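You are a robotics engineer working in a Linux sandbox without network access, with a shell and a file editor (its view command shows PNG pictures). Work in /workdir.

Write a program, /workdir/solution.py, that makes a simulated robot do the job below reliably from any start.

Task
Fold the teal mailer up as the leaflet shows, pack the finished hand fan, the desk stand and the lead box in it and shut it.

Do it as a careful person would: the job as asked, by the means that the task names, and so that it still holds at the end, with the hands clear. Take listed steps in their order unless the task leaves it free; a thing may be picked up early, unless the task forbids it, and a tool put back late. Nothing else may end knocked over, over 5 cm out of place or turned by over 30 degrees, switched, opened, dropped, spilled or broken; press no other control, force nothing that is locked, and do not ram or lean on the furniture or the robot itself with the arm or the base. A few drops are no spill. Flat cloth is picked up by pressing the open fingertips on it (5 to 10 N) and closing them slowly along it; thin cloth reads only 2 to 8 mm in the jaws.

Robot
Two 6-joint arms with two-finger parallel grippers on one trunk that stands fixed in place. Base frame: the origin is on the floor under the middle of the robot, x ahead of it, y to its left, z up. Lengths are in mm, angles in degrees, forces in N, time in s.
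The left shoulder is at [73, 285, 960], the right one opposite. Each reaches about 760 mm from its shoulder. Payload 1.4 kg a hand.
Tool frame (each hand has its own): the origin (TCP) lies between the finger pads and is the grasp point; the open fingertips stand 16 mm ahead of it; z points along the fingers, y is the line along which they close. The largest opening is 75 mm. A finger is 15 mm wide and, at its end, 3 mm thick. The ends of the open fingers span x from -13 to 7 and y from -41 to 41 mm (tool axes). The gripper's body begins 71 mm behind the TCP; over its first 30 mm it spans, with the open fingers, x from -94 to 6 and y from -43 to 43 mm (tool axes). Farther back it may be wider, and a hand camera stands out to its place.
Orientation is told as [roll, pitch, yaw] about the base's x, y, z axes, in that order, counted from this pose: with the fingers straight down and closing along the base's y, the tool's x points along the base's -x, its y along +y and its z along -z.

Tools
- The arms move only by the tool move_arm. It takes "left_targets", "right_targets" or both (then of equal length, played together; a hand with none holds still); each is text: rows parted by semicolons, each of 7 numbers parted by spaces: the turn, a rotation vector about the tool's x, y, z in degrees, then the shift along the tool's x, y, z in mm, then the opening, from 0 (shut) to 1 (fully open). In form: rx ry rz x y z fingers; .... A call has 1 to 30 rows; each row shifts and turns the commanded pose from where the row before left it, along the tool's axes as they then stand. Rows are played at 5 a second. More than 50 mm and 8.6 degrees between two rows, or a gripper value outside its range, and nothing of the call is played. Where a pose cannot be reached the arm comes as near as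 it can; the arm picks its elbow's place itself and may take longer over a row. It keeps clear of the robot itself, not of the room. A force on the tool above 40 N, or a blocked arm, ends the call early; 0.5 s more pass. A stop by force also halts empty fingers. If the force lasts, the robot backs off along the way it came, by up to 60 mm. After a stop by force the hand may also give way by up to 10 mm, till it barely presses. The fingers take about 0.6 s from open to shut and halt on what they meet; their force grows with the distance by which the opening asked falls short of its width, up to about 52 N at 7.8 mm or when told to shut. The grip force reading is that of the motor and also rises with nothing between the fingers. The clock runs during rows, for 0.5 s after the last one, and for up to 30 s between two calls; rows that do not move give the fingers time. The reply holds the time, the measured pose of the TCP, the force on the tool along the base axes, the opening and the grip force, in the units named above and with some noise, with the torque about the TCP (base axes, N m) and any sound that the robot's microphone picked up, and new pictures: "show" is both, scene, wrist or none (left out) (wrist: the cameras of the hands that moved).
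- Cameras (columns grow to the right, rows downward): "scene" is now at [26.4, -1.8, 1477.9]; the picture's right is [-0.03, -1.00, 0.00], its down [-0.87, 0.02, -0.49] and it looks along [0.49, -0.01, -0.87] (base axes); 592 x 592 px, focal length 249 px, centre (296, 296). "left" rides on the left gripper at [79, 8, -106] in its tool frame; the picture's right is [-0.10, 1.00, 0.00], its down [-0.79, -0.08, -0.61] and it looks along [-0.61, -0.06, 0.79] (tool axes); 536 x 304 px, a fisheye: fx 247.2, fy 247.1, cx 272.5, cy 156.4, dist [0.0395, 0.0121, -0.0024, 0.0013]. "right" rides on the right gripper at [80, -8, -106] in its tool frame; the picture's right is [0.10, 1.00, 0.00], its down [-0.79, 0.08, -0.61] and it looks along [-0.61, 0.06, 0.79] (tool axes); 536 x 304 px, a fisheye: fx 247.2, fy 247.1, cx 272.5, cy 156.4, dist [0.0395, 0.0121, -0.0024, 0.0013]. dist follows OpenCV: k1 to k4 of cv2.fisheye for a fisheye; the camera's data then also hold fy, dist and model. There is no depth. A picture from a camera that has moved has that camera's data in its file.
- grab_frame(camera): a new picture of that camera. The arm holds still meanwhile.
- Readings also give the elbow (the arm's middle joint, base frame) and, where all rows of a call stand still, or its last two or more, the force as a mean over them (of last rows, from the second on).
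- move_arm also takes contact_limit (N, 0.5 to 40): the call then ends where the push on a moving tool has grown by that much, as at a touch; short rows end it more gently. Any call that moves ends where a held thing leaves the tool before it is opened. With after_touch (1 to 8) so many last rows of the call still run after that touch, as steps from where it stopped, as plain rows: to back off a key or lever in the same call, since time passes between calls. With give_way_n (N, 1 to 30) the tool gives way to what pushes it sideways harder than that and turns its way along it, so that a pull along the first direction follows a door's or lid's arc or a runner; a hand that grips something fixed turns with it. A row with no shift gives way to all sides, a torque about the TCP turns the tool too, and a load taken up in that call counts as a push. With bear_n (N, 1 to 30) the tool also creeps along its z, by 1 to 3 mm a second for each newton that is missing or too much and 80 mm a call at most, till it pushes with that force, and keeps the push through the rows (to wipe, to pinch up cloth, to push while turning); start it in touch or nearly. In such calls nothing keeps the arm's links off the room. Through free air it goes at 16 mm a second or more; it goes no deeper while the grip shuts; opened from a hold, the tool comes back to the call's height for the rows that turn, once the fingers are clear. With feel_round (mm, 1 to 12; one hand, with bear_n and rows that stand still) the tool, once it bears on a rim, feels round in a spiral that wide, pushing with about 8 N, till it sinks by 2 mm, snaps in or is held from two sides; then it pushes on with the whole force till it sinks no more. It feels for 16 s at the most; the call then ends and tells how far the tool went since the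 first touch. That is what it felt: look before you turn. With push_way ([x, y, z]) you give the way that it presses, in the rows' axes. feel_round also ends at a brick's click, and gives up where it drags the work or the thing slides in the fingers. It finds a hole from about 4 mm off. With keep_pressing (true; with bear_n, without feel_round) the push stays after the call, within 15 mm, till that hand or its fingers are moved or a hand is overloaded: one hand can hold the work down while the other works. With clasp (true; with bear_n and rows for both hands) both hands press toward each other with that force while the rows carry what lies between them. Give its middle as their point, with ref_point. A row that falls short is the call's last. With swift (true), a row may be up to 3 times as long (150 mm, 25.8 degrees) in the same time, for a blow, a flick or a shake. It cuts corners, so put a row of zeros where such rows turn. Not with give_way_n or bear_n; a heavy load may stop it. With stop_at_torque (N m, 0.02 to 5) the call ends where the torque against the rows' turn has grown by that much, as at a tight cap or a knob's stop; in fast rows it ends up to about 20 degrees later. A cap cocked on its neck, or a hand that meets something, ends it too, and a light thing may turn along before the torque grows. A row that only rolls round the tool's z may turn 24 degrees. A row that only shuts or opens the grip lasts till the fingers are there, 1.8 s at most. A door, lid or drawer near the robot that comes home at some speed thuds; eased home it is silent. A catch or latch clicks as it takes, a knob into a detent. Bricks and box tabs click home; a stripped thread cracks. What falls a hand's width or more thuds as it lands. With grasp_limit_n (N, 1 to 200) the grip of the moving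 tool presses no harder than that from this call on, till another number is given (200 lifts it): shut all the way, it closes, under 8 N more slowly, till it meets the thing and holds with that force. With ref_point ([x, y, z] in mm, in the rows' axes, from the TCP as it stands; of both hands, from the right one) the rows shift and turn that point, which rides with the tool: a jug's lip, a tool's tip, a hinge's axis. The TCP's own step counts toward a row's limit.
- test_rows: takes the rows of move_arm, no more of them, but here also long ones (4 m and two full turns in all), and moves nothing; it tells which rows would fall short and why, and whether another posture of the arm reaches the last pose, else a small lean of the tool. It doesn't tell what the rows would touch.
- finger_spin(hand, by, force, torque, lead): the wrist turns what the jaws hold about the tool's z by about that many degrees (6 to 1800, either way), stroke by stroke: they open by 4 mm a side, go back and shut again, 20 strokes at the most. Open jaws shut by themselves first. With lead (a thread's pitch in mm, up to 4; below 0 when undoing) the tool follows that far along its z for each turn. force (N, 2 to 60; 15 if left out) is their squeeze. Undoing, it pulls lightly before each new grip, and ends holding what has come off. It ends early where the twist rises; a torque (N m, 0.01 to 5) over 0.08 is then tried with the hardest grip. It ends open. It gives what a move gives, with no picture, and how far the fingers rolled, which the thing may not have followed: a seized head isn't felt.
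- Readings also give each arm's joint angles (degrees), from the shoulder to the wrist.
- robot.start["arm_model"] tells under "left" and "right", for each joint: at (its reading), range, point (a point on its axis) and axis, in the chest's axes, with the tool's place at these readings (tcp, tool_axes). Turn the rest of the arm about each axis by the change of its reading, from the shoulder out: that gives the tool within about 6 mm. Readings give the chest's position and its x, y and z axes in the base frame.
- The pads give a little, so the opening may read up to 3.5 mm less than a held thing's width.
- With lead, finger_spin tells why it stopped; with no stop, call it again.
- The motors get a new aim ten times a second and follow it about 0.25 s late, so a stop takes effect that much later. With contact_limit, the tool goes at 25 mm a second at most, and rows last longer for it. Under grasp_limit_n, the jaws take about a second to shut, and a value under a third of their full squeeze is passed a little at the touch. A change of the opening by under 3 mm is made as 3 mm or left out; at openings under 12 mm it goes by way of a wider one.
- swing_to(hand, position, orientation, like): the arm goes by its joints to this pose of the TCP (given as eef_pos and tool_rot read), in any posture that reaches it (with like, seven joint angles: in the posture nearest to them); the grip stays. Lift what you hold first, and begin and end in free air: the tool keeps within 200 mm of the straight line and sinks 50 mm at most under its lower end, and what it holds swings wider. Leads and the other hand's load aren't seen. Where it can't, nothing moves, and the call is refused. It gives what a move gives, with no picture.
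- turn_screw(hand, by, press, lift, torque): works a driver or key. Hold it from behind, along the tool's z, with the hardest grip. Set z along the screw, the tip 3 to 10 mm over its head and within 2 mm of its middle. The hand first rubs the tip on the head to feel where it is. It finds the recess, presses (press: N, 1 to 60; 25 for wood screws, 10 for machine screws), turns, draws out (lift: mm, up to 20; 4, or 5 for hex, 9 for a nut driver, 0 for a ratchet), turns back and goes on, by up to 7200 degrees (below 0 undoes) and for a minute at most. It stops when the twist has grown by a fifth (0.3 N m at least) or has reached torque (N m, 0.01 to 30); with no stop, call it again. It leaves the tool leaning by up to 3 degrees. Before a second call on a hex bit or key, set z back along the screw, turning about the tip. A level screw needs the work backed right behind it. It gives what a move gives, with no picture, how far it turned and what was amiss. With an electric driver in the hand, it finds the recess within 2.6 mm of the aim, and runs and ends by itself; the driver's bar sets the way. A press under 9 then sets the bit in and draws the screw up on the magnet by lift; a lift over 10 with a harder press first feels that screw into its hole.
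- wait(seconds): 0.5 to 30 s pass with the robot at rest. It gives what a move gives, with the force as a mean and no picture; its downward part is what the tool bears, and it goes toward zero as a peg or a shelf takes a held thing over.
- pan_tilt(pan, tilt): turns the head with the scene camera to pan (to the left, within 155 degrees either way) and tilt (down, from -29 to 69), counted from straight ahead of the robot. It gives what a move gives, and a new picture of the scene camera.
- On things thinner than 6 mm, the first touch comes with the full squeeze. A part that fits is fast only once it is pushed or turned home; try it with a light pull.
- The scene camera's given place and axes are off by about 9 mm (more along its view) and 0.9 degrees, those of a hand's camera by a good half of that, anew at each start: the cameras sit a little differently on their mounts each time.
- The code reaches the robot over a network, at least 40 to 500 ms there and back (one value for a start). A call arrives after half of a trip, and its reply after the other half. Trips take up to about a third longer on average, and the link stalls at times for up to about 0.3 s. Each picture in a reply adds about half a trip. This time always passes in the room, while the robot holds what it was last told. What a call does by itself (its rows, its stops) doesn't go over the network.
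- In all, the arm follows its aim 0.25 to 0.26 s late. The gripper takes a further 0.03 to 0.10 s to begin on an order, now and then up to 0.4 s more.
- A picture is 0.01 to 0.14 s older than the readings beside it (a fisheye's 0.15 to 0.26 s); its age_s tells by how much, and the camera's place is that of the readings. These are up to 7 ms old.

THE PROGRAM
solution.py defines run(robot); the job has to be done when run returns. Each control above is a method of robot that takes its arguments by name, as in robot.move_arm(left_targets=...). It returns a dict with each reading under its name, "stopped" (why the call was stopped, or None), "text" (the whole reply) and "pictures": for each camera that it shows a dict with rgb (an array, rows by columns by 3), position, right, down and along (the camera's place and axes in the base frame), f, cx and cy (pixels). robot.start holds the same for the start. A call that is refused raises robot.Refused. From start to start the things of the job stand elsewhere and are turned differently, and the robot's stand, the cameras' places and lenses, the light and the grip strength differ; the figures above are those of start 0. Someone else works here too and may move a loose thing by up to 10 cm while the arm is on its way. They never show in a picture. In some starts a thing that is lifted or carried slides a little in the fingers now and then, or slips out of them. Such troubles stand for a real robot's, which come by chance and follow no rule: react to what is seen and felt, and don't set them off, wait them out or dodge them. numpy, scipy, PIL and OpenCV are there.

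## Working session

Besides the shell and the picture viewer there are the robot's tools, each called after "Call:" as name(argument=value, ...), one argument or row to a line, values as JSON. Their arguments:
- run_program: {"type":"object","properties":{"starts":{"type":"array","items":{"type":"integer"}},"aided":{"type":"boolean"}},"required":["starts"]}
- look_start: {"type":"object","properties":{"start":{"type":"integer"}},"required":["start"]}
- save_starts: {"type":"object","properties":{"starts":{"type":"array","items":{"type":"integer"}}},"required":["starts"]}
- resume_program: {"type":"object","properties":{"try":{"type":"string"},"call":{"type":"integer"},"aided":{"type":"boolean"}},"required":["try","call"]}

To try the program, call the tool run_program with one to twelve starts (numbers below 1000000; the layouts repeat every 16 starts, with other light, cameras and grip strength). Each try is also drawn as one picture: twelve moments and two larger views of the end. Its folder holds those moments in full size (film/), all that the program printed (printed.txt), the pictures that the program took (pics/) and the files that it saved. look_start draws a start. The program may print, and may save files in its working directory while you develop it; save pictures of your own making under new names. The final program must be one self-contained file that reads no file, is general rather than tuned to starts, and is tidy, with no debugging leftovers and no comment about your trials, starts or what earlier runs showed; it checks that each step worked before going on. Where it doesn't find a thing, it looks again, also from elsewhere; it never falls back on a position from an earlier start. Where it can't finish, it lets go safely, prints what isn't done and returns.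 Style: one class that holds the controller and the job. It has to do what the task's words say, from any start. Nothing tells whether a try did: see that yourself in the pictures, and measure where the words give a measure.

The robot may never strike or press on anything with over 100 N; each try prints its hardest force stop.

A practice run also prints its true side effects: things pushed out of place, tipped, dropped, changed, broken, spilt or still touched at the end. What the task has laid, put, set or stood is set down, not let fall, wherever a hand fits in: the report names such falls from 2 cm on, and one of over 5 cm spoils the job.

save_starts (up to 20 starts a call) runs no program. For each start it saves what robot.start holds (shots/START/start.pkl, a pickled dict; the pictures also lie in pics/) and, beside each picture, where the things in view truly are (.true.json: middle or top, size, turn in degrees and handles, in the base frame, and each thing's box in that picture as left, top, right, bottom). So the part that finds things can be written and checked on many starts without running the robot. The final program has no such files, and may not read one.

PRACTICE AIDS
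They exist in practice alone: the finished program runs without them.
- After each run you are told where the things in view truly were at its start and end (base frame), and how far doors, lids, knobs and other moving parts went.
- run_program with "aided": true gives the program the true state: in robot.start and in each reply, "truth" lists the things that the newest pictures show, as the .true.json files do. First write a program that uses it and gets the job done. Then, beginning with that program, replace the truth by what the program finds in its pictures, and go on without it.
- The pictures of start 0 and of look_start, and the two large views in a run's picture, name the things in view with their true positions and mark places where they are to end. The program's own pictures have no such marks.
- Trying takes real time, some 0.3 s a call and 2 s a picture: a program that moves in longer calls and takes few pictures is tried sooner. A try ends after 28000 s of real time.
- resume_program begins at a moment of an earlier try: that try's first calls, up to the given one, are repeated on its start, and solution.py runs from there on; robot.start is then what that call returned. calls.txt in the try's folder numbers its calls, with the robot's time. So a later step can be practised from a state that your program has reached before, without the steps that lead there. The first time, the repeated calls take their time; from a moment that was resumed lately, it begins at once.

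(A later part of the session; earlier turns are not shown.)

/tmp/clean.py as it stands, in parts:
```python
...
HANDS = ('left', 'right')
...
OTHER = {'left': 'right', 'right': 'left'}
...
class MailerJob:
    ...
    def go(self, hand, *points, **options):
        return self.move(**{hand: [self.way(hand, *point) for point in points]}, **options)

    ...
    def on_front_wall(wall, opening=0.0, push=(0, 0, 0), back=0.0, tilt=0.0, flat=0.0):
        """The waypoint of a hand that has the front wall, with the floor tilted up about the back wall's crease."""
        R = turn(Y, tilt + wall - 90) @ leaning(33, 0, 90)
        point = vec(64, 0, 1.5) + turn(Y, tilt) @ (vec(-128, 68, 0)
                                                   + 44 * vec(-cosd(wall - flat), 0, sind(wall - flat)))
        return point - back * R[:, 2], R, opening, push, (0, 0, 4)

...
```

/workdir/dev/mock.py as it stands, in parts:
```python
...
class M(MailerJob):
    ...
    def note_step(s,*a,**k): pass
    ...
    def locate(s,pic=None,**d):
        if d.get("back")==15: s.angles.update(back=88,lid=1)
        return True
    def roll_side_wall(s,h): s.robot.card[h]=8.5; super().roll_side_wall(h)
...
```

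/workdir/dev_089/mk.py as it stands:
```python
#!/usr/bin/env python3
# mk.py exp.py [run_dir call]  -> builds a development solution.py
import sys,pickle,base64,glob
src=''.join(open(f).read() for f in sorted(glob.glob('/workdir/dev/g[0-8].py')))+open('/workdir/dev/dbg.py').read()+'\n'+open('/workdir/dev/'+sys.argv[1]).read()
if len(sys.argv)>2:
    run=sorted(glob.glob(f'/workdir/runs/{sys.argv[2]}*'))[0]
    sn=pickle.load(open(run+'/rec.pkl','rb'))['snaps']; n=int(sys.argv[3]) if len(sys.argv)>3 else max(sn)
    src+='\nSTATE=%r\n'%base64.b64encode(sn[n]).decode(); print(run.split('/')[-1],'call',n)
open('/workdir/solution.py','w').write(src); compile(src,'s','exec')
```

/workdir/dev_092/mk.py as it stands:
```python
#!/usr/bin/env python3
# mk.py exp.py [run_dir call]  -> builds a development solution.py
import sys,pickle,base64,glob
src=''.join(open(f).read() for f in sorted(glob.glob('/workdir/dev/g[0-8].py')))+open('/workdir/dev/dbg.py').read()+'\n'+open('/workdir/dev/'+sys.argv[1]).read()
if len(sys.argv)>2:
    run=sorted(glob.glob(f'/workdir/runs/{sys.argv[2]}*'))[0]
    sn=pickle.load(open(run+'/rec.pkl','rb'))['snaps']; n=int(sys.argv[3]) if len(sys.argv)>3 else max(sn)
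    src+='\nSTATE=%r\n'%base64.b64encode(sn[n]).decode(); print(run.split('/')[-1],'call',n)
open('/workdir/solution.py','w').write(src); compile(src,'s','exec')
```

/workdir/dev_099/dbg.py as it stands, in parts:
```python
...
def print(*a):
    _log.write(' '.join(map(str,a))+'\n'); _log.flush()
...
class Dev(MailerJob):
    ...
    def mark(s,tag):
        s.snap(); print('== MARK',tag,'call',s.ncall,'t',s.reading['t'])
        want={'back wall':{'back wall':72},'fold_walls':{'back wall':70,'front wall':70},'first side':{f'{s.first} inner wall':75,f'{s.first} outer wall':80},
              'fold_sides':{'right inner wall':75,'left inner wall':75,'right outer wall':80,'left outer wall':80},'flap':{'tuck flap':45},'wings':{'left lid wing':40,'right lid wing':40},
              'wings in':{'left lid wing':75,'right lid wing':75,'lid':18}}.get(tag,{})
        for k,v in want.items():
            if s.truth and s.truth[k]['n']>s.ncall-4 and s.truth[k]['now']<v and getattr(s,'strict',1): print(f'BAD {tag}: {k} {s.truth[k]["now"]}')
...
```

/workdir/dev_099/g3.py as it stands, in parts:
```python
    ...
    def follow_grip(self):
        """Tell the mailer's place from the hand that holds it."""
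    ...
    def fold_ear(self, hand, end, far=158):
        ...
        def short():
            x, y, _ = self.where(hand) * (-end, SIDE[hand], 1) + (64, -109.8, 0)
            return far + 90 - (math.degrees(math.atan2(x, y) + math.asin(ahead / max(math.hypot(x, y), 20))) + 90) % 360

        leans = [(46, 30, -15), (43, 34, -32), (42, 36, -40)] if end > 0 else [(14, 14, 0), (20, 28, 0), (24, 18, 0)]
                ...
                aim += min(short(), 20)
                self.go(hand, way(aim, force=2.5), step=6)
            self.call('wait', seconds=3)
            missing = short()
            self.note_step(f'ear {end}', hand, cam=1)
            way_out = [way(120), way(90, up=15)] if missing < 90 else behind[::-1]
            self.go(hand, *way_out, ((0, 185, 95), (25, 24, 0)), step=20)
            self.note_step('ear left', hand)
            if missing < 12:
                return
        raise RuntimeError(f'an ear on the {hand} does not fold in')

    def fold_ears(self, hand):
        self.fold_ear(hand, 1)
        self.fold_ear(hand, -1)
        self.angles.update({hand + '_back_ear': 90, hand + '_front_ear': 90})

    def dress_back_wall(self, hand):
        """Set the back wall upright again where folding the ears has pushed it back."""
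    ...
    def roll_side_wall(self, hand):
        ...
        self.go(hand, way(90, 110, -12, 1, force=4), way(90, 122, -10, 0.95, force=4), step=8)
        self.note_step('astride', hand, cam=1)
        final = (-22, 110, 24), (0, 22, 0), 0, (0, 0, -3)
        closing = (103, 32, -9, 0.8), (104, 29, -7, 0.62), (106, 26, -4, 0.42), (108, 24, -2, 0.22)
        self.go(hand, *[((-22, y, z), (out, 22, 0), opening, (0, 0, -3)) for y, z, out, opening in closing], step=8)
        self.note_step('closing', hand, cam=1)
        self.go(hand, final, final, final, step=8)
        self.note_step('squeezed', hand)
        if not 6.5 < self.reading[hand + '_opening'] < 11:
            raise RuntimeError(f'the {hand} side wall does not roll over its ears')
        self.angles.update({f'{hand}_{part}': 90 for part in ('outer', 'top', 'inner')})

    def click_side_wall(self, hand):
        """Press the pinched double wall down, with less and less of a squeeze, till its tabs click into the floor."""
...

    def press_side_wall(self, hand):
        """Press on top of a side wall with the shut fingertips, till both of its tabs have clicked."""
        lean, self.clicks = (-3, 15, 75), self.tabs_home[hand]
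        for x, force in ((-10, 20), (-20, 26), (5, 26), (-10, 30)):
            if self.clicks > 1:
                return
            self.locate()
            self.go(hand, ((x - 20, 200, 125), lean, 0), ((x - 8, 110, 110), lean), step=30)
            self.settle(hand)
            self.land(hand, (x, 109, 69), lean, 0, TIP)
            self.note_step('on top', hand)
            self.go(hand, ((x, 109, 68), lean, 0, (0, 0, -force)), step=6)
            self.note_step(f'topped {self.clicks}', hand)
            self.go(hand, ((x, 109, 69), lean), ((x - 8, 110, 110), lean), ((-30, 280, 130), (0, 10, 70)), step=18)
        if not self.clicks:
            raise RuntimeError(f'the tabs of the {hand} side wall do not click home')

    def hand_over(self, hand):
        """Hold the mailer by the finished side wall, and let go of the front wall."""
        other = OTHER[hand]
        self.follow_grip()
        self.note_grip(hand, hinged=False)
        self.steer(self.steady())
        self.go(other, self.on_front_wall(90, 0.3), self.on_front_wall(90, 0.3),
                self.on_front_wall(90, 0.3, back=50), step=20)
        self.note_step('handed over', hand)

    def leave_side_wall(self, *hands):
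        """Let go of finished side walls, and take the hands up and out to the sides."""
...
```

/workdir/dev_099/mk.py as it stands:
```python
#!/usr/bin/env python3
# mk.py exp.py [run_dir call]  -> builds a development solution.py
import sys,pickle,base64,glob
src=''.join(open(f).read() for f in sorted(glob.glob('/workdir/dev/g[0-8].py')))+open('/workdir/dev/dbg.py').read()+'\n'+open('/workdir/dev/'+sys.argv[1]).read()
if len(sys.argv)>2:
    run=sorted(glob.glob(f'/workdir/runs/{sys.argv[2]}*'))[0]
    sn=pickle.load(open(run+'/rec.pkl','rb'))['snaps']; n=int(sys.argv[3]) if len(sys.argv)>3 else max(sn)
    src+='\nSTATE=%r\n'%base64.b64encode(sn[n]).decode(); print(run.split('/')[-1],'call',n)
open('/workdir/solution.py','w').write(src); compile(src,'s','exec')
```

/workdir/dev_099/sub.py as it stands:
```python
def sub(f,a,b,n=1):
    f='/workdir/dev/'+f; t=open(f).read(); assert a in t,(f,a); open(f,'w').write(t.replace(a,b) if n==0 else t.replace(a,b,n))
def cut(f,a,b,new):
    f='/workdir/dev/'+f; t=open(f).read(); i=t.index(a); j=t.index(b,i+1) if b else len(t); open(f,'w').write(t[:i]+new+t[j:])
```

View /workdir/runs/100_start63/film.png

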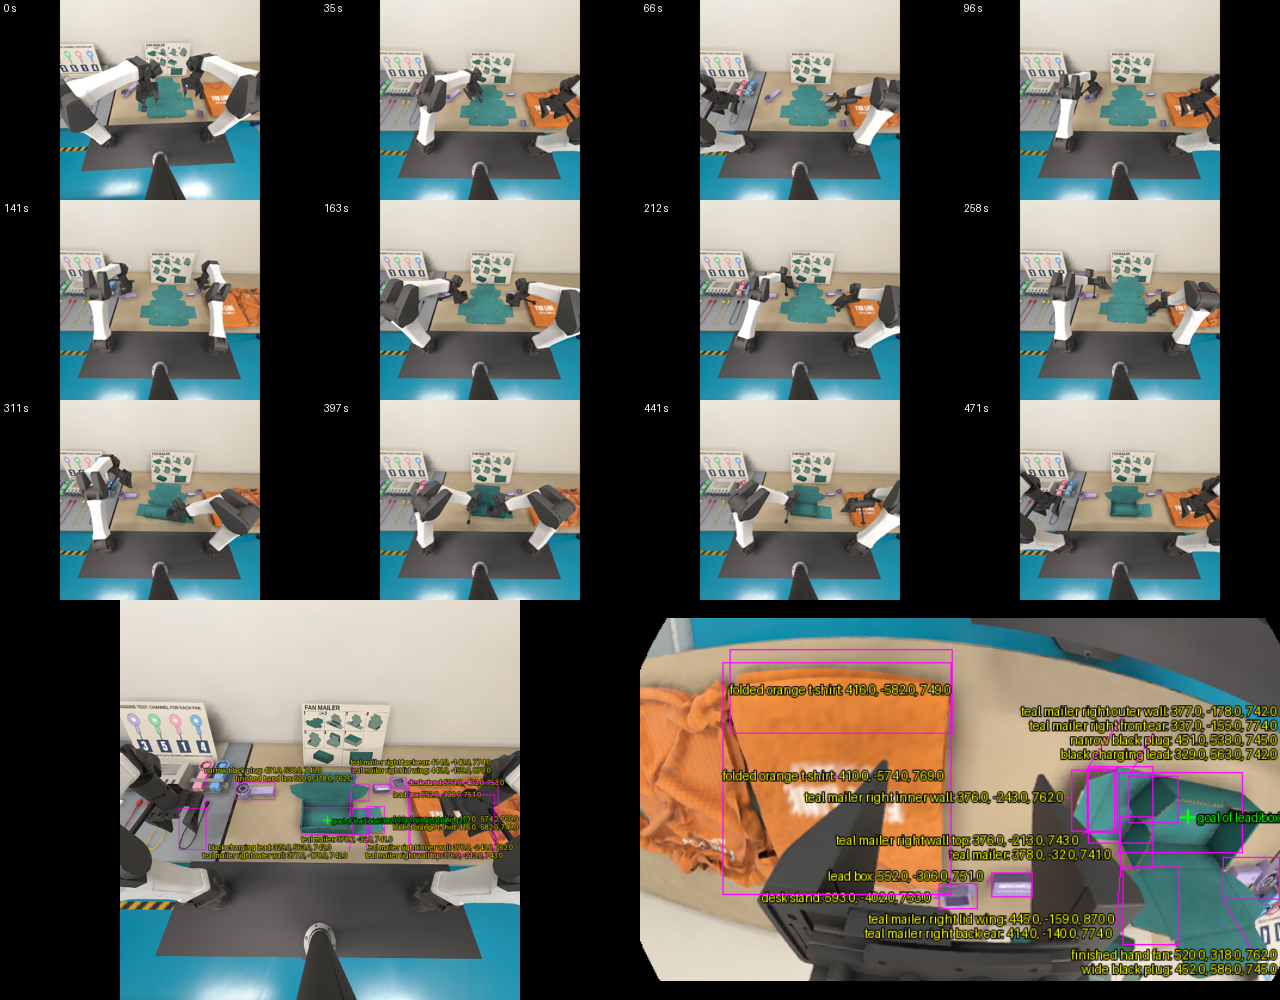

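```bash
cd /workdir && grep -n "def on_front_wall" -A16 dev/g2.py dev/g3.py | cut -c1-170; grep -n "def fold_sides" -A32 dev/g7.py | cut -c1-150; for r in runs/100_start* runs/099_start*; do echo -n "$(basename $r) "; grep -A1 "handed over" $r/log.txt | cut -c1-100 | tr '\n' ' '; echo; done; sed -n 1,30p dev/off.py
```

```text
dev/g2.py:141:    def on_front_wall(wall, opening=0.0, push=(0, 0, 0), back=0.0, tilt=0.0, flat=0.0):
dev/g2.py-142-        """The waypoint of a hand that has the front wall, with the floor tilted up about the back wall's crease."""
dev/g2.py-143-        R = turn(Y, tilt + wall - 90) @ leaning(33, 0, 90)
dev/g2.py-144-        point = vec(64, 0, 1.5) + turn(Y, tilt) @ (vec(-128, 68, 0)
dev/g2.py-145-                                                   + 44 * vec(-cosd(wall - flat), 0, sind(wall - flat)))
dev/g2.py-146-        return point - back * R[:, 2], R, opening, push, (0, 0, 4)
dev/g2.py-147-
dev/g2.py-148-    def pinch(self, point, *hands, widest=6):
dev/g2.py-149-        """Shut the fingers at a waypoint, and tell whether card is between them."""
dev/g2.py-150-        self.move(**{hand: [self.way(hand, *point)] * 4 for hand in hands}, grasp_limit_n=200)
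dev/g2.py-151-        if min(self.reading[hand + '_grasp_force'] for hand in hands) < 15:
dev/g2.py-152-            self.call('wait', seconds=1)
dev/g2.py-153-        return all(1 < self.reading[hand + '_opening'] < widest for hand in hands)
dev/g2.py-154-
dev/g2.py-155-    def take_wing(self, hand):
dev/g2.py-156-        """Pry up one of the lid's wings and pinch it."""
dev/g2.py-157-        way = self.on_wing
26:    def fold_sides(self):
27-        first, second = self.first, OTHER[self.first]
28-        self.fold_ears(first)
29-        self.dress_back_wall(first)
30-        self.roll_side_wall(first)
31-        self.click_side_wall(first)
32-        self.mark('first side')
33-        self.hand_over(first)
34-        self.fold_ears(second)
35-        self.roll_side_wall(second)
36-        self.click_side_wall(second)
37-        self.follow_grip()
38-        self.leave_side_wall(*HANDS)
39-        self.angles.update(front=90, back=89, lid=1, flap=1, left_wing=2, right_wing=2)
40-        if not self.locate():
41-            raise RuntimeError('the box does not stand as it should')
42-        self.note_step('sides left', 'left')
43-        for hand in HANDS:
44-            self.press_side_wall(hand)
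45-
46-    def pack_things(self):
47-        for name in (STAND, LEAD_BOX, FAN):
48-            self.pack(name)
49-
50-    def shut(self):
51-        for _ in range(3):
52-            self.hold_side_wall('right')
53-            self.shift_box(min(440, self.far - 215), -25)
54-            self.fold_flap('left')
55-            self.leave_side_wall('right')
56-            self.mark('flap')
57-            self.fold_wings()
58-            self.mark('wings')
100_start51 [265] handed over: r [ -28.7 -112.2   15.9] e=[-5.4 -4.6 -2.3] r=1.7 F=[-1.  -1.7  2.7] o=8.6 [267] ear 1 130: l [28.5 81.6 33.5] e=[ 0.1 -1.4  1.5] r=1.4 F=[-1.5  1.1  1.4] o=0.0 
100_start57 [249] handed over: r [ -27.  -110.7   11.7] e=[-1.   1.4 -1.9] r=0.6 F=[-0.1  0.3  3.7] o=8.6 [251] ear 1 133: l [31.1 80.7 35.3] e=[ 2.7 -2.3  3.3] r=1.1 F=[-1.9  0.9  1.8] o=0.0 
100_start60 [218] handed over: l [-28.9 112.6  17.4] e=[-7.1  5.  -2.4] r=2.0 F=[-1.4  1.1  5.8] o=8.6 [220] ear 1 132: r [ 31.7 -82.2  36.5] e=[3.3 0.8 4.5] r=1.7 F=[-1.3 -1.5  2.4] o=0.0 
100_start61 [230] handed over: r [ -30.3 -112.3    4.2] e=[-1.7 -1.3 -2. ] r=0.4 F=[0.5 0.4 4.3] o=8.4 [232] ear 1 132: l [30.  81.2 34.1] e=[ 1.6 -1.8  2.1] r=1.4 F=[-1.6  0.4  0.8] o=0.0 
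100_start62 [252] handed over: l [-27.4 113.9  10.8] e=[-2.8  0.7 -1.6] r=0.7 F=[-1.8  0.4  1.8] o=8.5 [254] ear 1 133: r [ 33.4 -83.2  38.3] e=[ 5.  -0.2  6.3] r=1.8 F=[-1.3 -0.5  1.7] o=0.0 
100_start63 [233] handed over: l [-32.2 108.8  23. ] e=[-5.1  1.2 -0.4] r=2.0 F=[-3.6  0.8  2.7] o=8.5   # 234 stopped in row 12 (right hand): the held thing left the tool;  
100_start64 [228] handed over: l [-24.9 112.   14.8] e=[-0.9 -0.1 -1.2] r=0.7 F=[0.4 0.4 8.5] o=8.4 [230] ear 1 130: r [ 28.5 -81.8  35. ] e=[0.1 1.2 3. ] r=1.5 F=[-1.5 -0.7  1.4] o=0.0 
100_start65 [259] handed over: r [ -24.7 -112.6   19. ] e=[-1.6 -0.2 -1.2] r=0.9 F=[1.1 1.2 5.1] o=8.6   # 260 stopped in row 5 (left hand): the held thing left the tool;  
100_start66 [253] handed over: l [-21.1 112.1  22.7] e=[ 3.1 -0.  -0.6] r=0.8 F=[-0.6  0.5  2.9] o=8.5 [255] ear 1 130: r [ 29.  -82.2  34.9] e=[0.6 0.8 2.9] r=1.6 F=[-2.5 -1.4  1.4] o=0.0 
100_start67 [268] handed over: r [ -25.6 -112.4   13.8] e=[ 1.   2.4 -1.1] r=0.7 F=[-0.1  0.4  2.7] o=8.4 [270] ear 1 129: l [27.9 82.2 33.4] e=[-0.5 -0.8  1.4] r=1.2 F=[-1.5  1.6  1.6] o=0.0 
100_start68 [273] handed over: r [ -24.3 -114.1   13.2] e=[-2.7 -1.1 -2.1] r=0.9 F=[-1.2 -1.4  3.3] o=8.4 [275] ear 1 132: l [29.8 81.5 38.4] e=[ 1.4 -1.5  6.4] r=1.9 F=[-0.8  1.   2. ] o=0.0 
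100_start69 [219] handed over: r [ -19.7 -110.2   25.1] e=[ 1.7  2.4 -0.6] r=0.9 F=[-0.7 -0.6  2.3] o=8.6 [221] ear 1 131: l [29.6 81.5 35. ] e=[ 1.2 -1.5  3. ] r=1.8 F=[-1.6  0.4  2.5] o=0.0 
099_start44 [220] handed over: l [-27.1 107.5  24. ] e=[-2.3 -0.7 -1.4] r=0.6 F=[ 0.8 -0.5  2.6] o=8.6 [222] ear 1 133: r [ 30.7 -81.   35.3] e=[2.3 2.  3.3] r=1.7 F=[-1.8 -0.8  0.6] o=0.0 
099_start49 [271] handed over: r [ -27.1 -116.     7.8] e=[-1.7 -1.  -1.6] r=0.8 F=[-0.5 -1.2  9. ] o=8.5 [273] ear 1 132: l [30.7 81.7 34.8] e=[ 2.3 -1.3  2.8] r=1.7 F=[-1.7  0.9  1.1] o=0.0 
099_start50 [247] handed over: l [-23.5 114.6  19.7] e=[-1.7  2.  -1.7] r=0.8 F=[-0.6  0.1  4.5] o=8.6 [249] ear 1 132: r [ 30.5 -81.1  37.2] e=[2.1 1.9 5.2] r=1.9 F=[-1.9 -1.   1.5] o=0.0 
099_start51 [254] handed over: r [ -28.9 -111.8    9.7] e=[-5.8 -5.  -2.7] r=1.6 F=[-0.1 -1.2  4.6] o=8.6 [256] ear 1 130: l [30.  83.7 36.1] e=[1.6 0.7 4.1] r=1.7 F=[-0.8  2.4  2. ] o=0.0 
099_start52 [250] handed over: r [ -25.8 -112.8    4.1] e=[-2.  -1.3 -1.8] r=0.9 F=[ 0.5 -0.3  4.6] o=8.4 [252] ear 1 133: l [31.3 80.9 37.8] e=[ 2.9 -2.1  5.8] r=2.0 F=[-1.4  1.9  2. ] o=0.0 
099_start53 [220] handed over: r [ -27.4 -113.2   21.4] e=[-3.5 -2.  -2.1] r=1.0 F=[-1.9 -2.1  4.3] o=8.6 [222] ear 1 129: l [29.2 83.3 34.8] e=[0.8 0.2 2.8] r=1.6 F=[-1.5  0.9  2.1] o=0.0 
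099_start54 [263] handed over: l [-21.7 111.6  19.4] e=[ 0.6  0.9 -1.4] r=0.6 F=[-0.1  0.7  2.3] o=8.5 [265] ear 1 132: r [ 31.3 -82.6  35. ] e=[2.9 0.4 3. ] r=1.7 F=[-1.  -1.4  3.2] o=0.0 
099_start55 [233] handed over: r [ -25.3 -111.9   22.8] e=[-3.5 -2.6 -1.5] r=1.2 F=[-2.6  0.8  3.3] o=8.7 [235] ear 1 132: l [30.  81.6 38.8] e=[ 1.6 -1.4  6.8] r=1.6 F=[-1.8  2.6  1.6] o=0.0 
099_start56 [231] handed over: r [ -23.2 -112.    18. ] e=[ 1.8  2.5 -1.1] r=0.8 F=[-0.1 -0.4  1.7] o=8.4 [233] ear 1 128: l [27.9 83.6 34.1] e=[-0.5  0.6  2.1] r=1.2 F=[-0.7  1.2  1.9] o=0.0 
099_start57 [248] handed over: r [ -28.6 -109.4   12.6] e=[ 0.2  2.  -1.2] r=0.9 F=[-0.6  0.9  2.8] o=8.6 [250] ear 1 127: l [27.9 84.3 33.9] e=[-0.5  1.3  1.9] r=1.1 F=[-2.   1.5  2.3] o=0.0 
099_start58 [267] handed over: r [ -27.2 -113.2    3.9] e=[-2.2 -0.1 -2.6] r=0.9 F=[0.4 0.3 2.7] o=8.6 [269] ear 1 133: l [30.5 80.9 35.7] e=[ 2.1 -2.1  3.7] r=1.4 F=[-3.1  1.1  1.2] o=0.0 
099_start59 [220] handed over: r [ -22.4 -109.5   23.4] e=[ 2.   2.4 -0.6] r=0.8 F=[0.3 1.1 2.2] o=8.6 [222] ear 1 132: l [30.1 81.5 36. ] e=[ 1.7 -1.5  4. ] r=1.7 F=[-2.3  0.7  2.1] o=0.0 
import glob,pickle,json,re
exec(''.join(open(f).read() for f in sorted(glob.glob('/workdir/dev/g[0-8].py'))))
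from PIL import Image
np.set_printoptions(precision=1,suppress=True,linewidth=200)
class Off(MailerJob):
    def __init__(s,run,staterun=None,call=None):
        s.run='/workdir/runs/'+run; d=pickle.load(open(s.run+'/rec.pkl','rb')); s.R={x['n']:x for x in d['rec']}
        s.sn=pickle.load(open('/workdir/runs/'+staterun+'/rec.pkl','rb'))['snaps'] if staterun else d['snaps']
        s.files={c:sorted(glob.glob(s.run+f'/pics/*_{c}.png')) for c in ('scene','left','right')}
        if call: s.state(call)
    def state(s,call): s.__dict__.update({k:v for k,v in pickle.loads(s.sn[call]).items() if k not in('truth',)})
    def pic(s,n):
        x=s.R[n]; cam=next(iter(x['pics'])); ns=[k for k in s.R if cam in s.R[k]['pics']]
        f=s.files[cam][len(s.files[cam])-len(ns)+ns.index(n)]
        s.reading=next(s.R[k]['r'] for k in range(n,0,-1) if 'left_eef_pos' in s.R[k]['r']); s.command=x['cmd']; s.push=x['push']; s.heading=x['heading']
        s.T={t['name'].replace('teal mailer ',''):t for t in x['r']['truth']}
        s.call=lambda *a,**k:None
        return s.shot(cam,dict(pictures={cam:dict(x['pics'][cam],rgb=np.array(Image.open(f).convert('RGB')))}))
    def located(s,*a): s.q=a[:2]
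    def note_step(s,*a,**k): pass
    debug=spotted=seated=note_step
def overlay(s,p,solids):
    im=p['rgb'].copy(); sh,kn=p['card']; m=np.where(kn[...,None],np.repeat((sh*255)[...,None],3,2),[128,0,0]).astype(np.uint8)
    c,_=cv2.findContours(s.covered(p,solids).astype(np.uint8),cv2.RETR_LIST,cv2.CHAIN_APPROX_NONE)
    for i in (im,m): cv2.drawContours(i,c,-1,(255,255,0),1)
    return np.hstack([im,m])
```

```bash
cd /workdir && sed -n 28,44p runs/100_start63/log.txt | cut -c1-230; sed -n 141,260p dev/g2.py; cat dev/e60.py; sed -n 1,25p dev/g7.py; sed -n 58,140p dev/g7.py
```

```text
  locate[113] d= [1.6 0.7] 0.4 q 0.95 0.04  | box 379 -49 742 -2 0  
[113] slid: l [ -5.5 202.4 110.6] e=[ 5.6 -2.1  0.6] r=1.1 F=[-0.2 -0.2  0.3] o=0.0
== MARK prepare call 113 t 163.0
  locate[115] d= [1.5 0.8] 0.4 q 0.95 0.04  | box 379 -49 742 -2 0  
[126] pried: l [209.8 145.8  32.1] e=[ 3.8 -6.5  7.4] r=1.2 F=[1.2 6.4 1.6] o=75.0
[127] left: l [207.3 167.   18.5] e=[ 1.3 -1.6 -3.2] r=1.0 F=[ 5.2 -1.9 -0.6] o=74.8
[133] scooped: l [209.5 144.   27.1] e=[ 3.5 13.3 -5.1] r=1.5 F=[-3.4  4.3 -0.3] o=30.0
[135] pinch: l [207.3 124.6  40.5] e=[ 1.2  9.8 18.1] r=0.9 F=[-5.9  7.2  8.1] o=2.2
  locate[138] d= [ 1.7 -0.7] -0.1 q 0.94 0.05  | box 390 -66 742 -3 0 lwing=55 
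  # 143 stopped in row 8 (right hand):  at 40 N ; 
[146] bw 64: l [121.7 130.4 133.7] e=[ 7.4  7.9 -1.3] r=5.0 F=[ 2.9  1.7 -1.8] o=1.9
  locate[149] d= [ 2.5 -0.3] 0.4 q 0.9 0.04 back=16-1 lid=0+5 left_wing=31+1 | box 396 -66 742 -5 0 bw=16 lwing=31 
[154] wing again: l [187.4 111.6  48.5] e=[-3.9 -1.9 -0.1] r=9.0 F=[-2.5 -0.   1.2] o=2.0
[155] bw 48 at 51 -1.4: l [167.6 118.4 122.4] e=[20.5  4.2 19.2] r=3.8 F=[5.6 2.  1.3] o=2.2
[156] bw 72 at 72 -1.3: l [105.6 118.  118.8] e=[ 4.2  2.6 -8.4] r=2.8 F=[ 3.9 -0.4 -0.9] o=2.0
[157] bw 90 at 88 -0.6: l [ 68.8 118.9 129.1] e=[ 5.3  3.2 -3.6] r=2.1 F=[ 5.   0.8 -0.1] o=2.0
[158] held: l [ 65.7 119.1 129.6] e=[ 2.3  3.4 -3.1] r=1.0 F=[4.3 2.  1.4] o=2.0
    def on_front_wall(wall, opening=0.0, push=(0, 0, 0), back=0.0, tilt=0.0, flat=0.0):
        """The waypoint of a hand that has the front wall, with the floor tilted up about the back wall's crease."""
        R = turn(Y, tilt + wall - 90) @ leaning(33, 0, 90)
        point = vec(64, 0, 1.5) + turn(Y, tilt) @ (vec(-128, 68, 0)
                                                   + 44 * vec(-cosd(wall - flat), 0, sind(wall - flat)))
        return point - back * R[:, 2], R, opening, push, (0, 0, 4)

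    def pinch(self, point, *hands, widest=6):
        """Shut the fingers at a waypoint, and tell whether card is between them."""
        self.move(**{hand: [self.way(hand, *point)] * 4 for hand in hands}, grasp_limit_n=200)
        if min(self.reading[hand + '_grasp_force'] for hand in hands) < 15:
            self.call('wait', seconds=1)
        return all(1 < self.reading[hand + '_opening'] < widest for hand in hands)

    def take_wing(self, hand):
        """Pry up one of the lid's wings and pinch it."""
        way = self.on_wing
        self.hold(OTHER[hand], (190, 70), (25, 15, 60))
        twist = np.interp(self.origin[0], (315, 385), (-12, -20))
        steep = way(0, 73, twist)[1]
        for force in (10.5, 0, 12, 0, 9, 13):
            self.go(hand, ((197, 170, 70), steep, 1, (0, 0, 0), OUTER_TIP), step=40)
            if force:
                self.pry_wing(hand, steep, force)
            self.scoop_wing(hand, steep)
            self.go(hand, way(0, 58, twist, 0.2, back=14), way(0, 58, twist, 0.2), step=6)
            if self.pinch(way(0, 58, twist), hand):
                self.note_step('pinch', hand)
                self.let_go()
                return twist
            self.go(hand, way(0, 58, twist, 0.4, back=40), step=15)
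            self.locate()
        raise RuntimeError('the wing was missed')

    def lift_lid(self, hand, twist):
        """Raise lid and back wall so far that the wing can be taken anew, with the hand turned for the rest."""
        way = self.on_wing
        self.go(hand, *[way(a, np.interp(a, (20, 45, 65), (58, 45, 32)), twist,
                            push=min(a / 25, 2 + a / 60) * vec(-sind(a), 0, cosd(a)))
                        for a in np.linspace(5, 64, 12)], step=12)
        self.call('wait', seconds=3)
        self.note_step('bw 64', hand)
        self.go(hand, way(45, 33, twist), way(27, 33, twist),
                *[way(26, 33, twist, 0.4, back=back) for back in (0, 0, 55)], step=14)
        self.angles.update({'back': 21, 'lid': 3, hand + '_wing': 28})

    def pinch_wing(self, hand, twist):
        """Look how the raised lid stands, and pinch its wing."""
        def way(opening=0.0, back=0.0):
            wall, wing, lid = (self.angles[name] for name in ('back', hand + '_wing', 'lid'))
            return self.on_wing(wall, max(wing, 4), twist, opening, back=back, lid=lid)

        for _ in range(3):
            self.go(hand, ((110 - max(self.angles['back'] - 30, 0), 270, 165), (45, 10, 20), 0.6), step=35)
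            self.locate(back=8, lid=5, **{hand + '_wing': 8})
            self.go(hand, way(0.6, 60), step=35)
            self.go(hand, way(0.6), step=14)
            self.settle(hand, within=4, tries=2)
            if self.pinch(way(), hand):
                self.note_step('wing again', hand)
                return
            self.go(hand, way(0.6), way(0.6), way(0.6, 60), step=14)
        raise RuntimeError('the wing was missed')

    def round_crease(self, hand):
        """The distance and the angle of a hand's pinch from the back wall's crease."""
        x, _, z = self.where(hand, (0, 0, 4)) - (64, 0, 1.5)
        return math.hypot(x, z), math.degrees(math.atan2(z, x))

    def bend_back_wall(self, hand, twist, far, back, kink):
        """Bend the back wall by the pinched wing, hold it there, and let it come back.

        The hand pushes along the arc only, and lags in its turn, so that the lid's crease stays straight;
        it lags by so much more as that crease is kinked.
        """
        def way(wall, force=0.0, down=0.0, lag=0.0):
            return self.on_wing(wall, np.interp(wall, (45, 65, 90, 150), (28, 18, 2, -12)), twist,
                                push=force * vec(-sind(wall), 0, cosd(wall)) - down * Z, lag=lag, farther=farther)

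        radius, start = self.round_crease(hand)
        farther = np.clip(radius - 65 - np.interp(twist, (0, 21), (73, 56)), -10, 10)
        extra, walls = 0.0, np.arange(far, start + 4, -6)[::-1]
        for part in np.array_split(walls, math.ceil(len(walls) / 4)):
            self.go(hand, *[way(a, np.interp(a, (25, 60, 90), (1.5, 4, 5)) + extra,
                                np.interp(a, (70, 100, 125, 155), (0, 1.5, 1.5, 6)),
                                np.interp(a, (40, 100), (0, 10)) + kink) for a in part], step=12)
            extra = np.clip(extra + 0.4 * (part[-1] - self.round_crease(hand)[1]), -2, 5)
            self.note_step(f'bw {part[-1]:.0f} at {self.round_crease(hand)[1]:.0f} {extra:.1f}', hand)
        if far > 120:
            self.go(hand, way(far + 3, 7.5 + max(extra, 0) / 2, 7, 10 + kink), step=8)
        self.call('wait', seconds=6 if far > 120 else 3)
        self.note_step('held', hand)
        self.go(hand, *[way(a, max(a - 100, 0) / 15, 1.0, max(a - 90, 0) / 8)
                        for a in np.linspace(far - 10, back, 5)], step=18)
        self.angles.update({'back': back - 4, 'lid': 4, hand + '_wing': 0 if far > 120 else 20})
        self.note_step('back', hand)

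    def hold_floor(self, hand):
        self.hold(hand, (4, 166), (23, 18, -50), 15)

    def raise_back_wall(self, hand):
        """Bend the back wall half way up, so that the mailer can lie farther from the robot for the rest."""
        twist = self.take_wing(hand)
        self.hold_floor(OTHER[hand])
        self.lift_lid(hand, twist)
        twist = np.interp(self.origin[0], (315, 385), (14, 2))
        self.pinch_wing(hand, twist)
        self.bend_back_wall(hand, twist, 90, 48, max(self.angles['lid'] - 5, 0))
        self.go(hand, *[self.on_wing(48, 26, twist, 0.5, back=back) for back in (0, 0, 60)], step=16)
        self.locate(back=10, lid=5, **{hand + '_wing': 10})
        if self.origin[0] < self.work[0] - 22 or abs(self.yaw) > 8:
            self.let_go()
            self.note_step('half up', hand)
            self.place_box(self.work)
            self.hold_floor(OTHER[hand])
        self.pinch_wing(hand, 21)

    def overbend_back_wall(self, hand):
        """Bend the back wall so far that it springs back to about upright; the hand keeps the wing.

def exp(s):
    s.snap=lambda:0
    above = s.way('left', (-20, 130, 210), (20, 10, 90), 0.72)
    s.move(left=[above, s.on_flap(11,152,54), s.on_top(35,45,54,off=15)],step=20)
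    s.move(left=[s.on_top(60,10,75,2), s.on_top(88,-5,75,7)],step=8); s.call('wait',seconds=4)
    s.move(left=[s.on_top(70,-5,75), s.on_top(70,-5,75,off=45),above],step=10)
    s.shut_lid()

    # ------------------------------------------------------------------ the job

    def prepare(self):
        """Calibrate, clear the table where the mailer is to be folded, and slide it there."""
        for hand in HANDS:
            self.swing(hand, vec(240, 430 * SIDE[hand], 960), DOWN)
        if not any(self.calibrate() for _ in range(3)):
            raise RuntimeError('the cameras could not be calibrated on the mailer')
        self.survey()
        self.mark('surveyed')
        self.clear_room()
        self.rise(*HANDS)
        self.park(*HANDS)
        self.locate()
        self.mark('cleared')
        self.place_box(self.flat_place())

    def fold_walls(self):
        self.raise_back_wall(self.first)
        self.overbend_back_wall(self.first)
        self.mark('back wall')
        self.raise_front_wall(OTHER[self.first])
        self.shift_box(*self.work[:2] - (10, 0))

            self.mark('wings')
            if self.tuck_wings():
                self.mark('wings in')
                return self.shut_lid()
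        raise RuntimeError('the wings do not go into the box')

    def let_go_of_all(self):
        """Set down what is carried, open both hands and take them away."""
        if self.carried:
            hand = TAKER[self.carried]
            p, R = self.goal[hand]
            self.move(**{hand: [(p * (1, 1, 0) + (TABLE + 20) * Z, R)]}, step=8, insist=False, contact_limit=6)
            self.carried = None
        self.move(**{hand: [(*self.pose(hand), min(1, self.reading[hand + '_opening'] / 75 + 0.3), np.zeros(3))] * 3
                     for hand in HANDS})
        self.move(**{hand: [(p - 60 * R[:, 2], R)] for hand in HANDS for p, R in [self.goal[hand]]}, step=15)
        self.rise(*HANDS)

    def do_job(self):
        """Go through the steps; where one cannot be done, let go and tell what is left."""
        steps = [('find the mailer and make room for it', self.prepare),
                 ('fold up the back and front walls', self.fold_walls),
                 ('fold in the ears and the side walls', self.fold_sides),
                 ('pack the desk stand, the lead box and the hand fan', self.pack_things),
                 ('tuck in the wings and the flap and shut the lid', self.shut)]
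        try:
            while steps:
                steps[0][1]()
                self.mark(steps[0][1].__name__)
                steps.pop(0)
            print('The mailer is folded, packed and shut.')
        except Exception as trouble:
            self.traced(trouble)
            print(f'Stopped: {trouble}. Not done: ' + '; '.join(what for what, _ in steps) + '.')
            with contextlib.suppress(RuntimeError, self.robot.Refused):
                self.let_go_of_all()
        with contextlib.suppress(RuntimeError, self.robot.Refused):
            self.rise(*HANDS)
            self.park(*HANDS)
```

```bash
cd /workdir && python3 - <<'E'
exec(open('/workdir/dev/sub.py').read())
sub('g3.py',"""        self.go(other, self.on_front_wall(90, 0.3), self.on_front_wall(90, 0.3),
                self.on_front_wall(90, 0.3, back=50), step=20)
""","""        self.go(other, *[self.on_front_wall(90, 0.3, back=back) for back in (0, 0, 70)], step=20)
""")
sub('g3.py',"""            return far + 90 - (math.degrees(math.atan2(x, y) + math.asin(ahead / max(math.hypot(x, y), 20))) + 90) % 360
""","""            if math.hypot(x, y) < 28:                        # caught near the crease
                return 75
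            return far + 90 - (math.degrees(math.atan2(x, y) + math.asin(ahead / math.hypot(x, y))) + 90) % 360
""")
sub('g3.py',"""            if missing < 12:
                return
        raise""","""            if missing < 12:
                return
            self.follow_grip()
        raise""")
sub('g3.py',"""roll its inner wall over the ears and squeeze it home.\"\"\"""","""roll its inner wall over the ears and squeeze it; tells whether it is double now.\"\"\"""")
sub('g3.py',"""        if not 6.5 < self.reading[hand + '_opening'] < 11:
            raise RuntimeError(f'the {hand} side wall does not roll over its ears')
        self.angles.update({f'{hand}_{part}': 90 for part in ('outer', 'top', 'inner')})
""","""        return 6.5 < self.reading[hand + '_opening'] < 11
""")
sub('g3.py',"""    def press_side_wall(self, hand):""","""    def fold_side(self, hand):
        \"\"\"Fold in a side's ears and lock its wall over them; the hand keeps hold of the wall.\"\"\"
        for _ in range(3):
            self.fold_ears(hand)
            if hand == self.first:
                self.dress_back_wall(hand)
            if self.roll_side_wall(hand):
                self.angles.update({f'{hand}_{part}': 90 for part in ('outer', 'top', 'inner')})
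                return self.click_side_wall(hand)
            self.leave_side_wall(hand)
            self.follow_grip()
        raise RuntimeError(f'the {hand} side wall does not roll over its ears')

    def press_side_wall(self, hand):""")
sub('g7.py',"""        first, second = self.first, OTHER[self.first]
        self.fold_ears(first)
        self.dress_back_wall(first)
        self.roll_side_wall(first)
        self.click_side_wall(first)
        self.mark('first side')
        self.hand_over(first)
        self.fold_ears(second)
        self.roll_side_wall(second)
        self.click_side_wall(second)
""","""        self.fold_side(self.first)
        self.mark('first side')
        self.hand_over(self.first)
        self.fold_side(OTHER[self.first])
""")
E
cat > dev/e61.py <<'E'

def exp(s):
    s.snap=lambda:0
    s.leave_side_wall('right'); s.follow_grip()
    s.note_step('left it','right')
    s.fold_side('right')
    s.follow_grip(); s.leave_side_wall(*HANDS)
    s.angles.update(front=90, back=89, lid=1, flap=1, left_wing=2, right_wing=2)
    print(s.locate(), s.tabs_home)
E
grep -n "first side\|fold_sides\|roll_side" dev/dbg.py dev/mock.py | head; python3 dev/mock.py | tail -4 | cut -c1-400; python3 dev/mk.py e61.py 100_start63 258
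```

```text
dev/dbg.py:29:        want={'back wall':{'back wall':72},'fold_walls':{'back wall':70,'front wall':70},'first side':{f'{s.first} inner wall':75,f'{s.first} outer wall':80},
dev/dbg.py:30:              'fold_sides':{'right inner wall':75,'left inner wall':75,'right outer wall':80,'left outer wall':80},'flap':{'tuck flap':45},'wings':{'left lid wing':40,'right lid wing':40},
dev/mock.py:47:    def roll_side_wall(s,h): s.robot.card[h]=8.5; super().roll_side_wall(h)
dev/mock.py:53:    for f in (s.fold_walls,s.fold_sides,s.pack_things,s.shut): f()
100_start63 call 258Traceback (most recent call last):
  File "/workdir/dev/mock.py", line 53, in <module>
    for f in (s.fold_walls,s.fold_sides,s.pack_things,s.shut): f()
                                                               ~^^
  File "<string>", line 1896, in fold_sides
  File "<string>", line 1200, in fold_side
  File "<string>", line 1124, in dress_back_wall
  File "<string>", line 933, in pinch_wing
RuntimeError: the wing was missed
```

```bash
cd /workdir && sed -i 's/s.robot.card\[h\]=8.5; super().roll_side_wall(h)/s.robot.card[h]=8.5; return super().roll_side_wall(h)/' dev/mock.py && python3 dev/mock.py | tail -4 | cut -c1-400; python3 dev/mk.py e61.py 100_start63 258
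```

```text
right 45 375 578 {'lift_lid': (-9, 219), 'bend_back_wall': (-1, 35), 'leave_side_wall': (31, 14, 9.2, 'block', 'tf', [-18.0, -99.0, 60.0]), 'lay': (19, 136, 0.0, 'f-root', 'fw', [-17.0, -2.0, 26.0]), 'fold_flap': (7, 194), 'tuck_wings': (2, 173), 'tuck_flap': (2, 213)}
100_start63 call 258
```

Call:
resume_program(
  try="100_start63",
  call=258,
  aided=true,
)

```text
start 63: the program ran to its end; ended at 640 s after 75 calls; force stops 1, the hardest at 40 N; side effects: fan box left side is still touched; fan box left inner is still touched; picture: runs/101_start63/film.png
truly, at the start (base frame, mm): teal mailer middle [362.0, -72.0, 741.0], turned -90.0 degrees; finished hand fan middle [521.0, 265.0, 762.0], turned -39.0 degrees; teal mailer inside top [366.0, -72.0, 743.0], turned -90.0 degrees; desk stand middle [258.0, -361.0, 753.0], turned -4.0 degrees; lead box middle [552.0, -306.0, 751.0], turned 95.0 degrees; teal mailer right outer wall middle [361.0, -218.0, 741.0], turned to 0.0 degrees (shut 90.0, open 0.0); teal mailer right wall top middle [361.0, -254.0, 741.0], turned to 0.0 degrees (shut 90.0, open 0.0); teal mailer right front ear middle [266.0, -211.0, 741.0], turned to -0.0 degrees (shut 90.0, open 0.0); teal mailer right inner wall middle [361.0, -289.0, 741.0], turned to 0.0 degrees (shut 90.0, open 0.0); teal mailer left front ear middle [267.0, 67.0, 741.0], turned to -0.0 degrees (shut 90.0, open 0.0); teal mailer right back ear middle [457.0, -211.0, 741.0], turned to 0.0 degrees (shut 90.0, open 0.0); teal mailer front wall middle [266.0, -72.0, 741.0], turned to 0.0 degrees (shut 90.0, open 0.0); teal mailer left outer wall middle [362.0, 74.0, 741.0], turned to 0.0 degrees (shut 90.0, open 0.0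); teal mailer left wall top middle [363.0, 110.0, 741.0], turned to 0.0 degrees (shut 90.0, open 0.0); teal mailer left inner wall middle [363.0, 145.0, 741.0], turned to 0.0 degrees (shut 90.0, open 0.0); teal mailer back wall middle [459.0, -73.0, 741.0], turned to -0.0 degrees (shut 90.0, open 0.0)
truly, at the end (base frame, mm): teal mailer middle [385.0, -34.0, 742.0], turned -92.0 degrees; finished hand fan middle [520.0, 318.0, 762.0], turned -88.0 degrees; teal mailer inside top [389.0, -34.0, 743.0], turned -92.0 degrees; desk stand middle [593.0, -402.0, 753.0], turned 105.0 degrees; lead box middle [552.0, -306.0, 751.0], turned 95.0 degrees; teal mailer left front ear middle [353.0, 78.0, 774.0], turned to 89.6 degrees (shut 90.0, open 0.0); teal mailer left inner wall middle [389.0, 73.0, 775.0], turned to 98.8 degrees (shut 90.0, open 0.0); teal mailer left outer wall middle [389.0, 80.0, 774.0], turned to 89.7 degrees (shut 90.0, open 0.0); teal mailer left wall top middle [389.0, 76.0, 807.0], turned to 81.6 degrees (shut 90.0, open 0.0); teal mailer left back ear middle [425.0, 75.0, 773.0], turned to 89.6 degrees (shut 90.0, open 0.0); teal mailer front wall middle [320.0, -31.0, 774.0], turned to 88.0 degrees (shut 90.0, open 0.0); teal mailer right inner wall middle [378.0, -238.0, 778.0], turned to 0.2 degrees (shut 90.0, open 0.0); teal mailer left lid wing middle [457.0, 90.0, 870.0], turned to -0.3 degrees (shut 90.0, open 0.0); teal mailer back wall middle [450.0, -36.0, 774.0], turned to 89.0 degrees (shut 90.0, open 0.0); teal mailer right wall top middle [379.0, -214.0, 752.0], turned to 39.2 degrees (shut 90.0, open 0.0); teal mailer lid middle [453.0, -36.0, 869.0], turned to -0.9 degrees (shut 90.0, open 0.0)
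truly, parts that move: teal mailer right outer wall turns from 90 (shut) to 0 (open) degrees: 0 at the start, -1.4 to 6.8 on the way, 6.8 at the end; teal mailer right wall top turns from 90 (shut) to 0 (open) degrees: 0 at the start, 0 to 39.2 on the way, 39.2 at the end; teal mailer right front ear turns from 90 (shut) to 0 (open) degrees: -0 at the start, -0 to 172 on the way, 91.6 at the end; teal mailer right inner wall turns from 90 (shut) to 0 (open) degrees: 0 at the start, -0.7 to 8.4 on the way, 0.2 at the end; teal mailer left front ear turns from 90 (shut) to 0 (open) degrees: -0 at the start, -0 to 172 on the way, 89.6 at the end; teal mailer right back ear turns from 90 (shut) to 0 (open) degrees: 0 at the start, -37.2 to 161.9 on the way, 75.2 at the end; teal mailer front wall turns from 90 (shut) to 0 (open) degrees: 0 at the start, 0 to 108.8 on the way, 88 at the end; teal mailer left outer wall turns from 90 (shut) to 0 (open) degrees: 0 at the start, 0 to 90.6 on the way, 89.7 at the end
```

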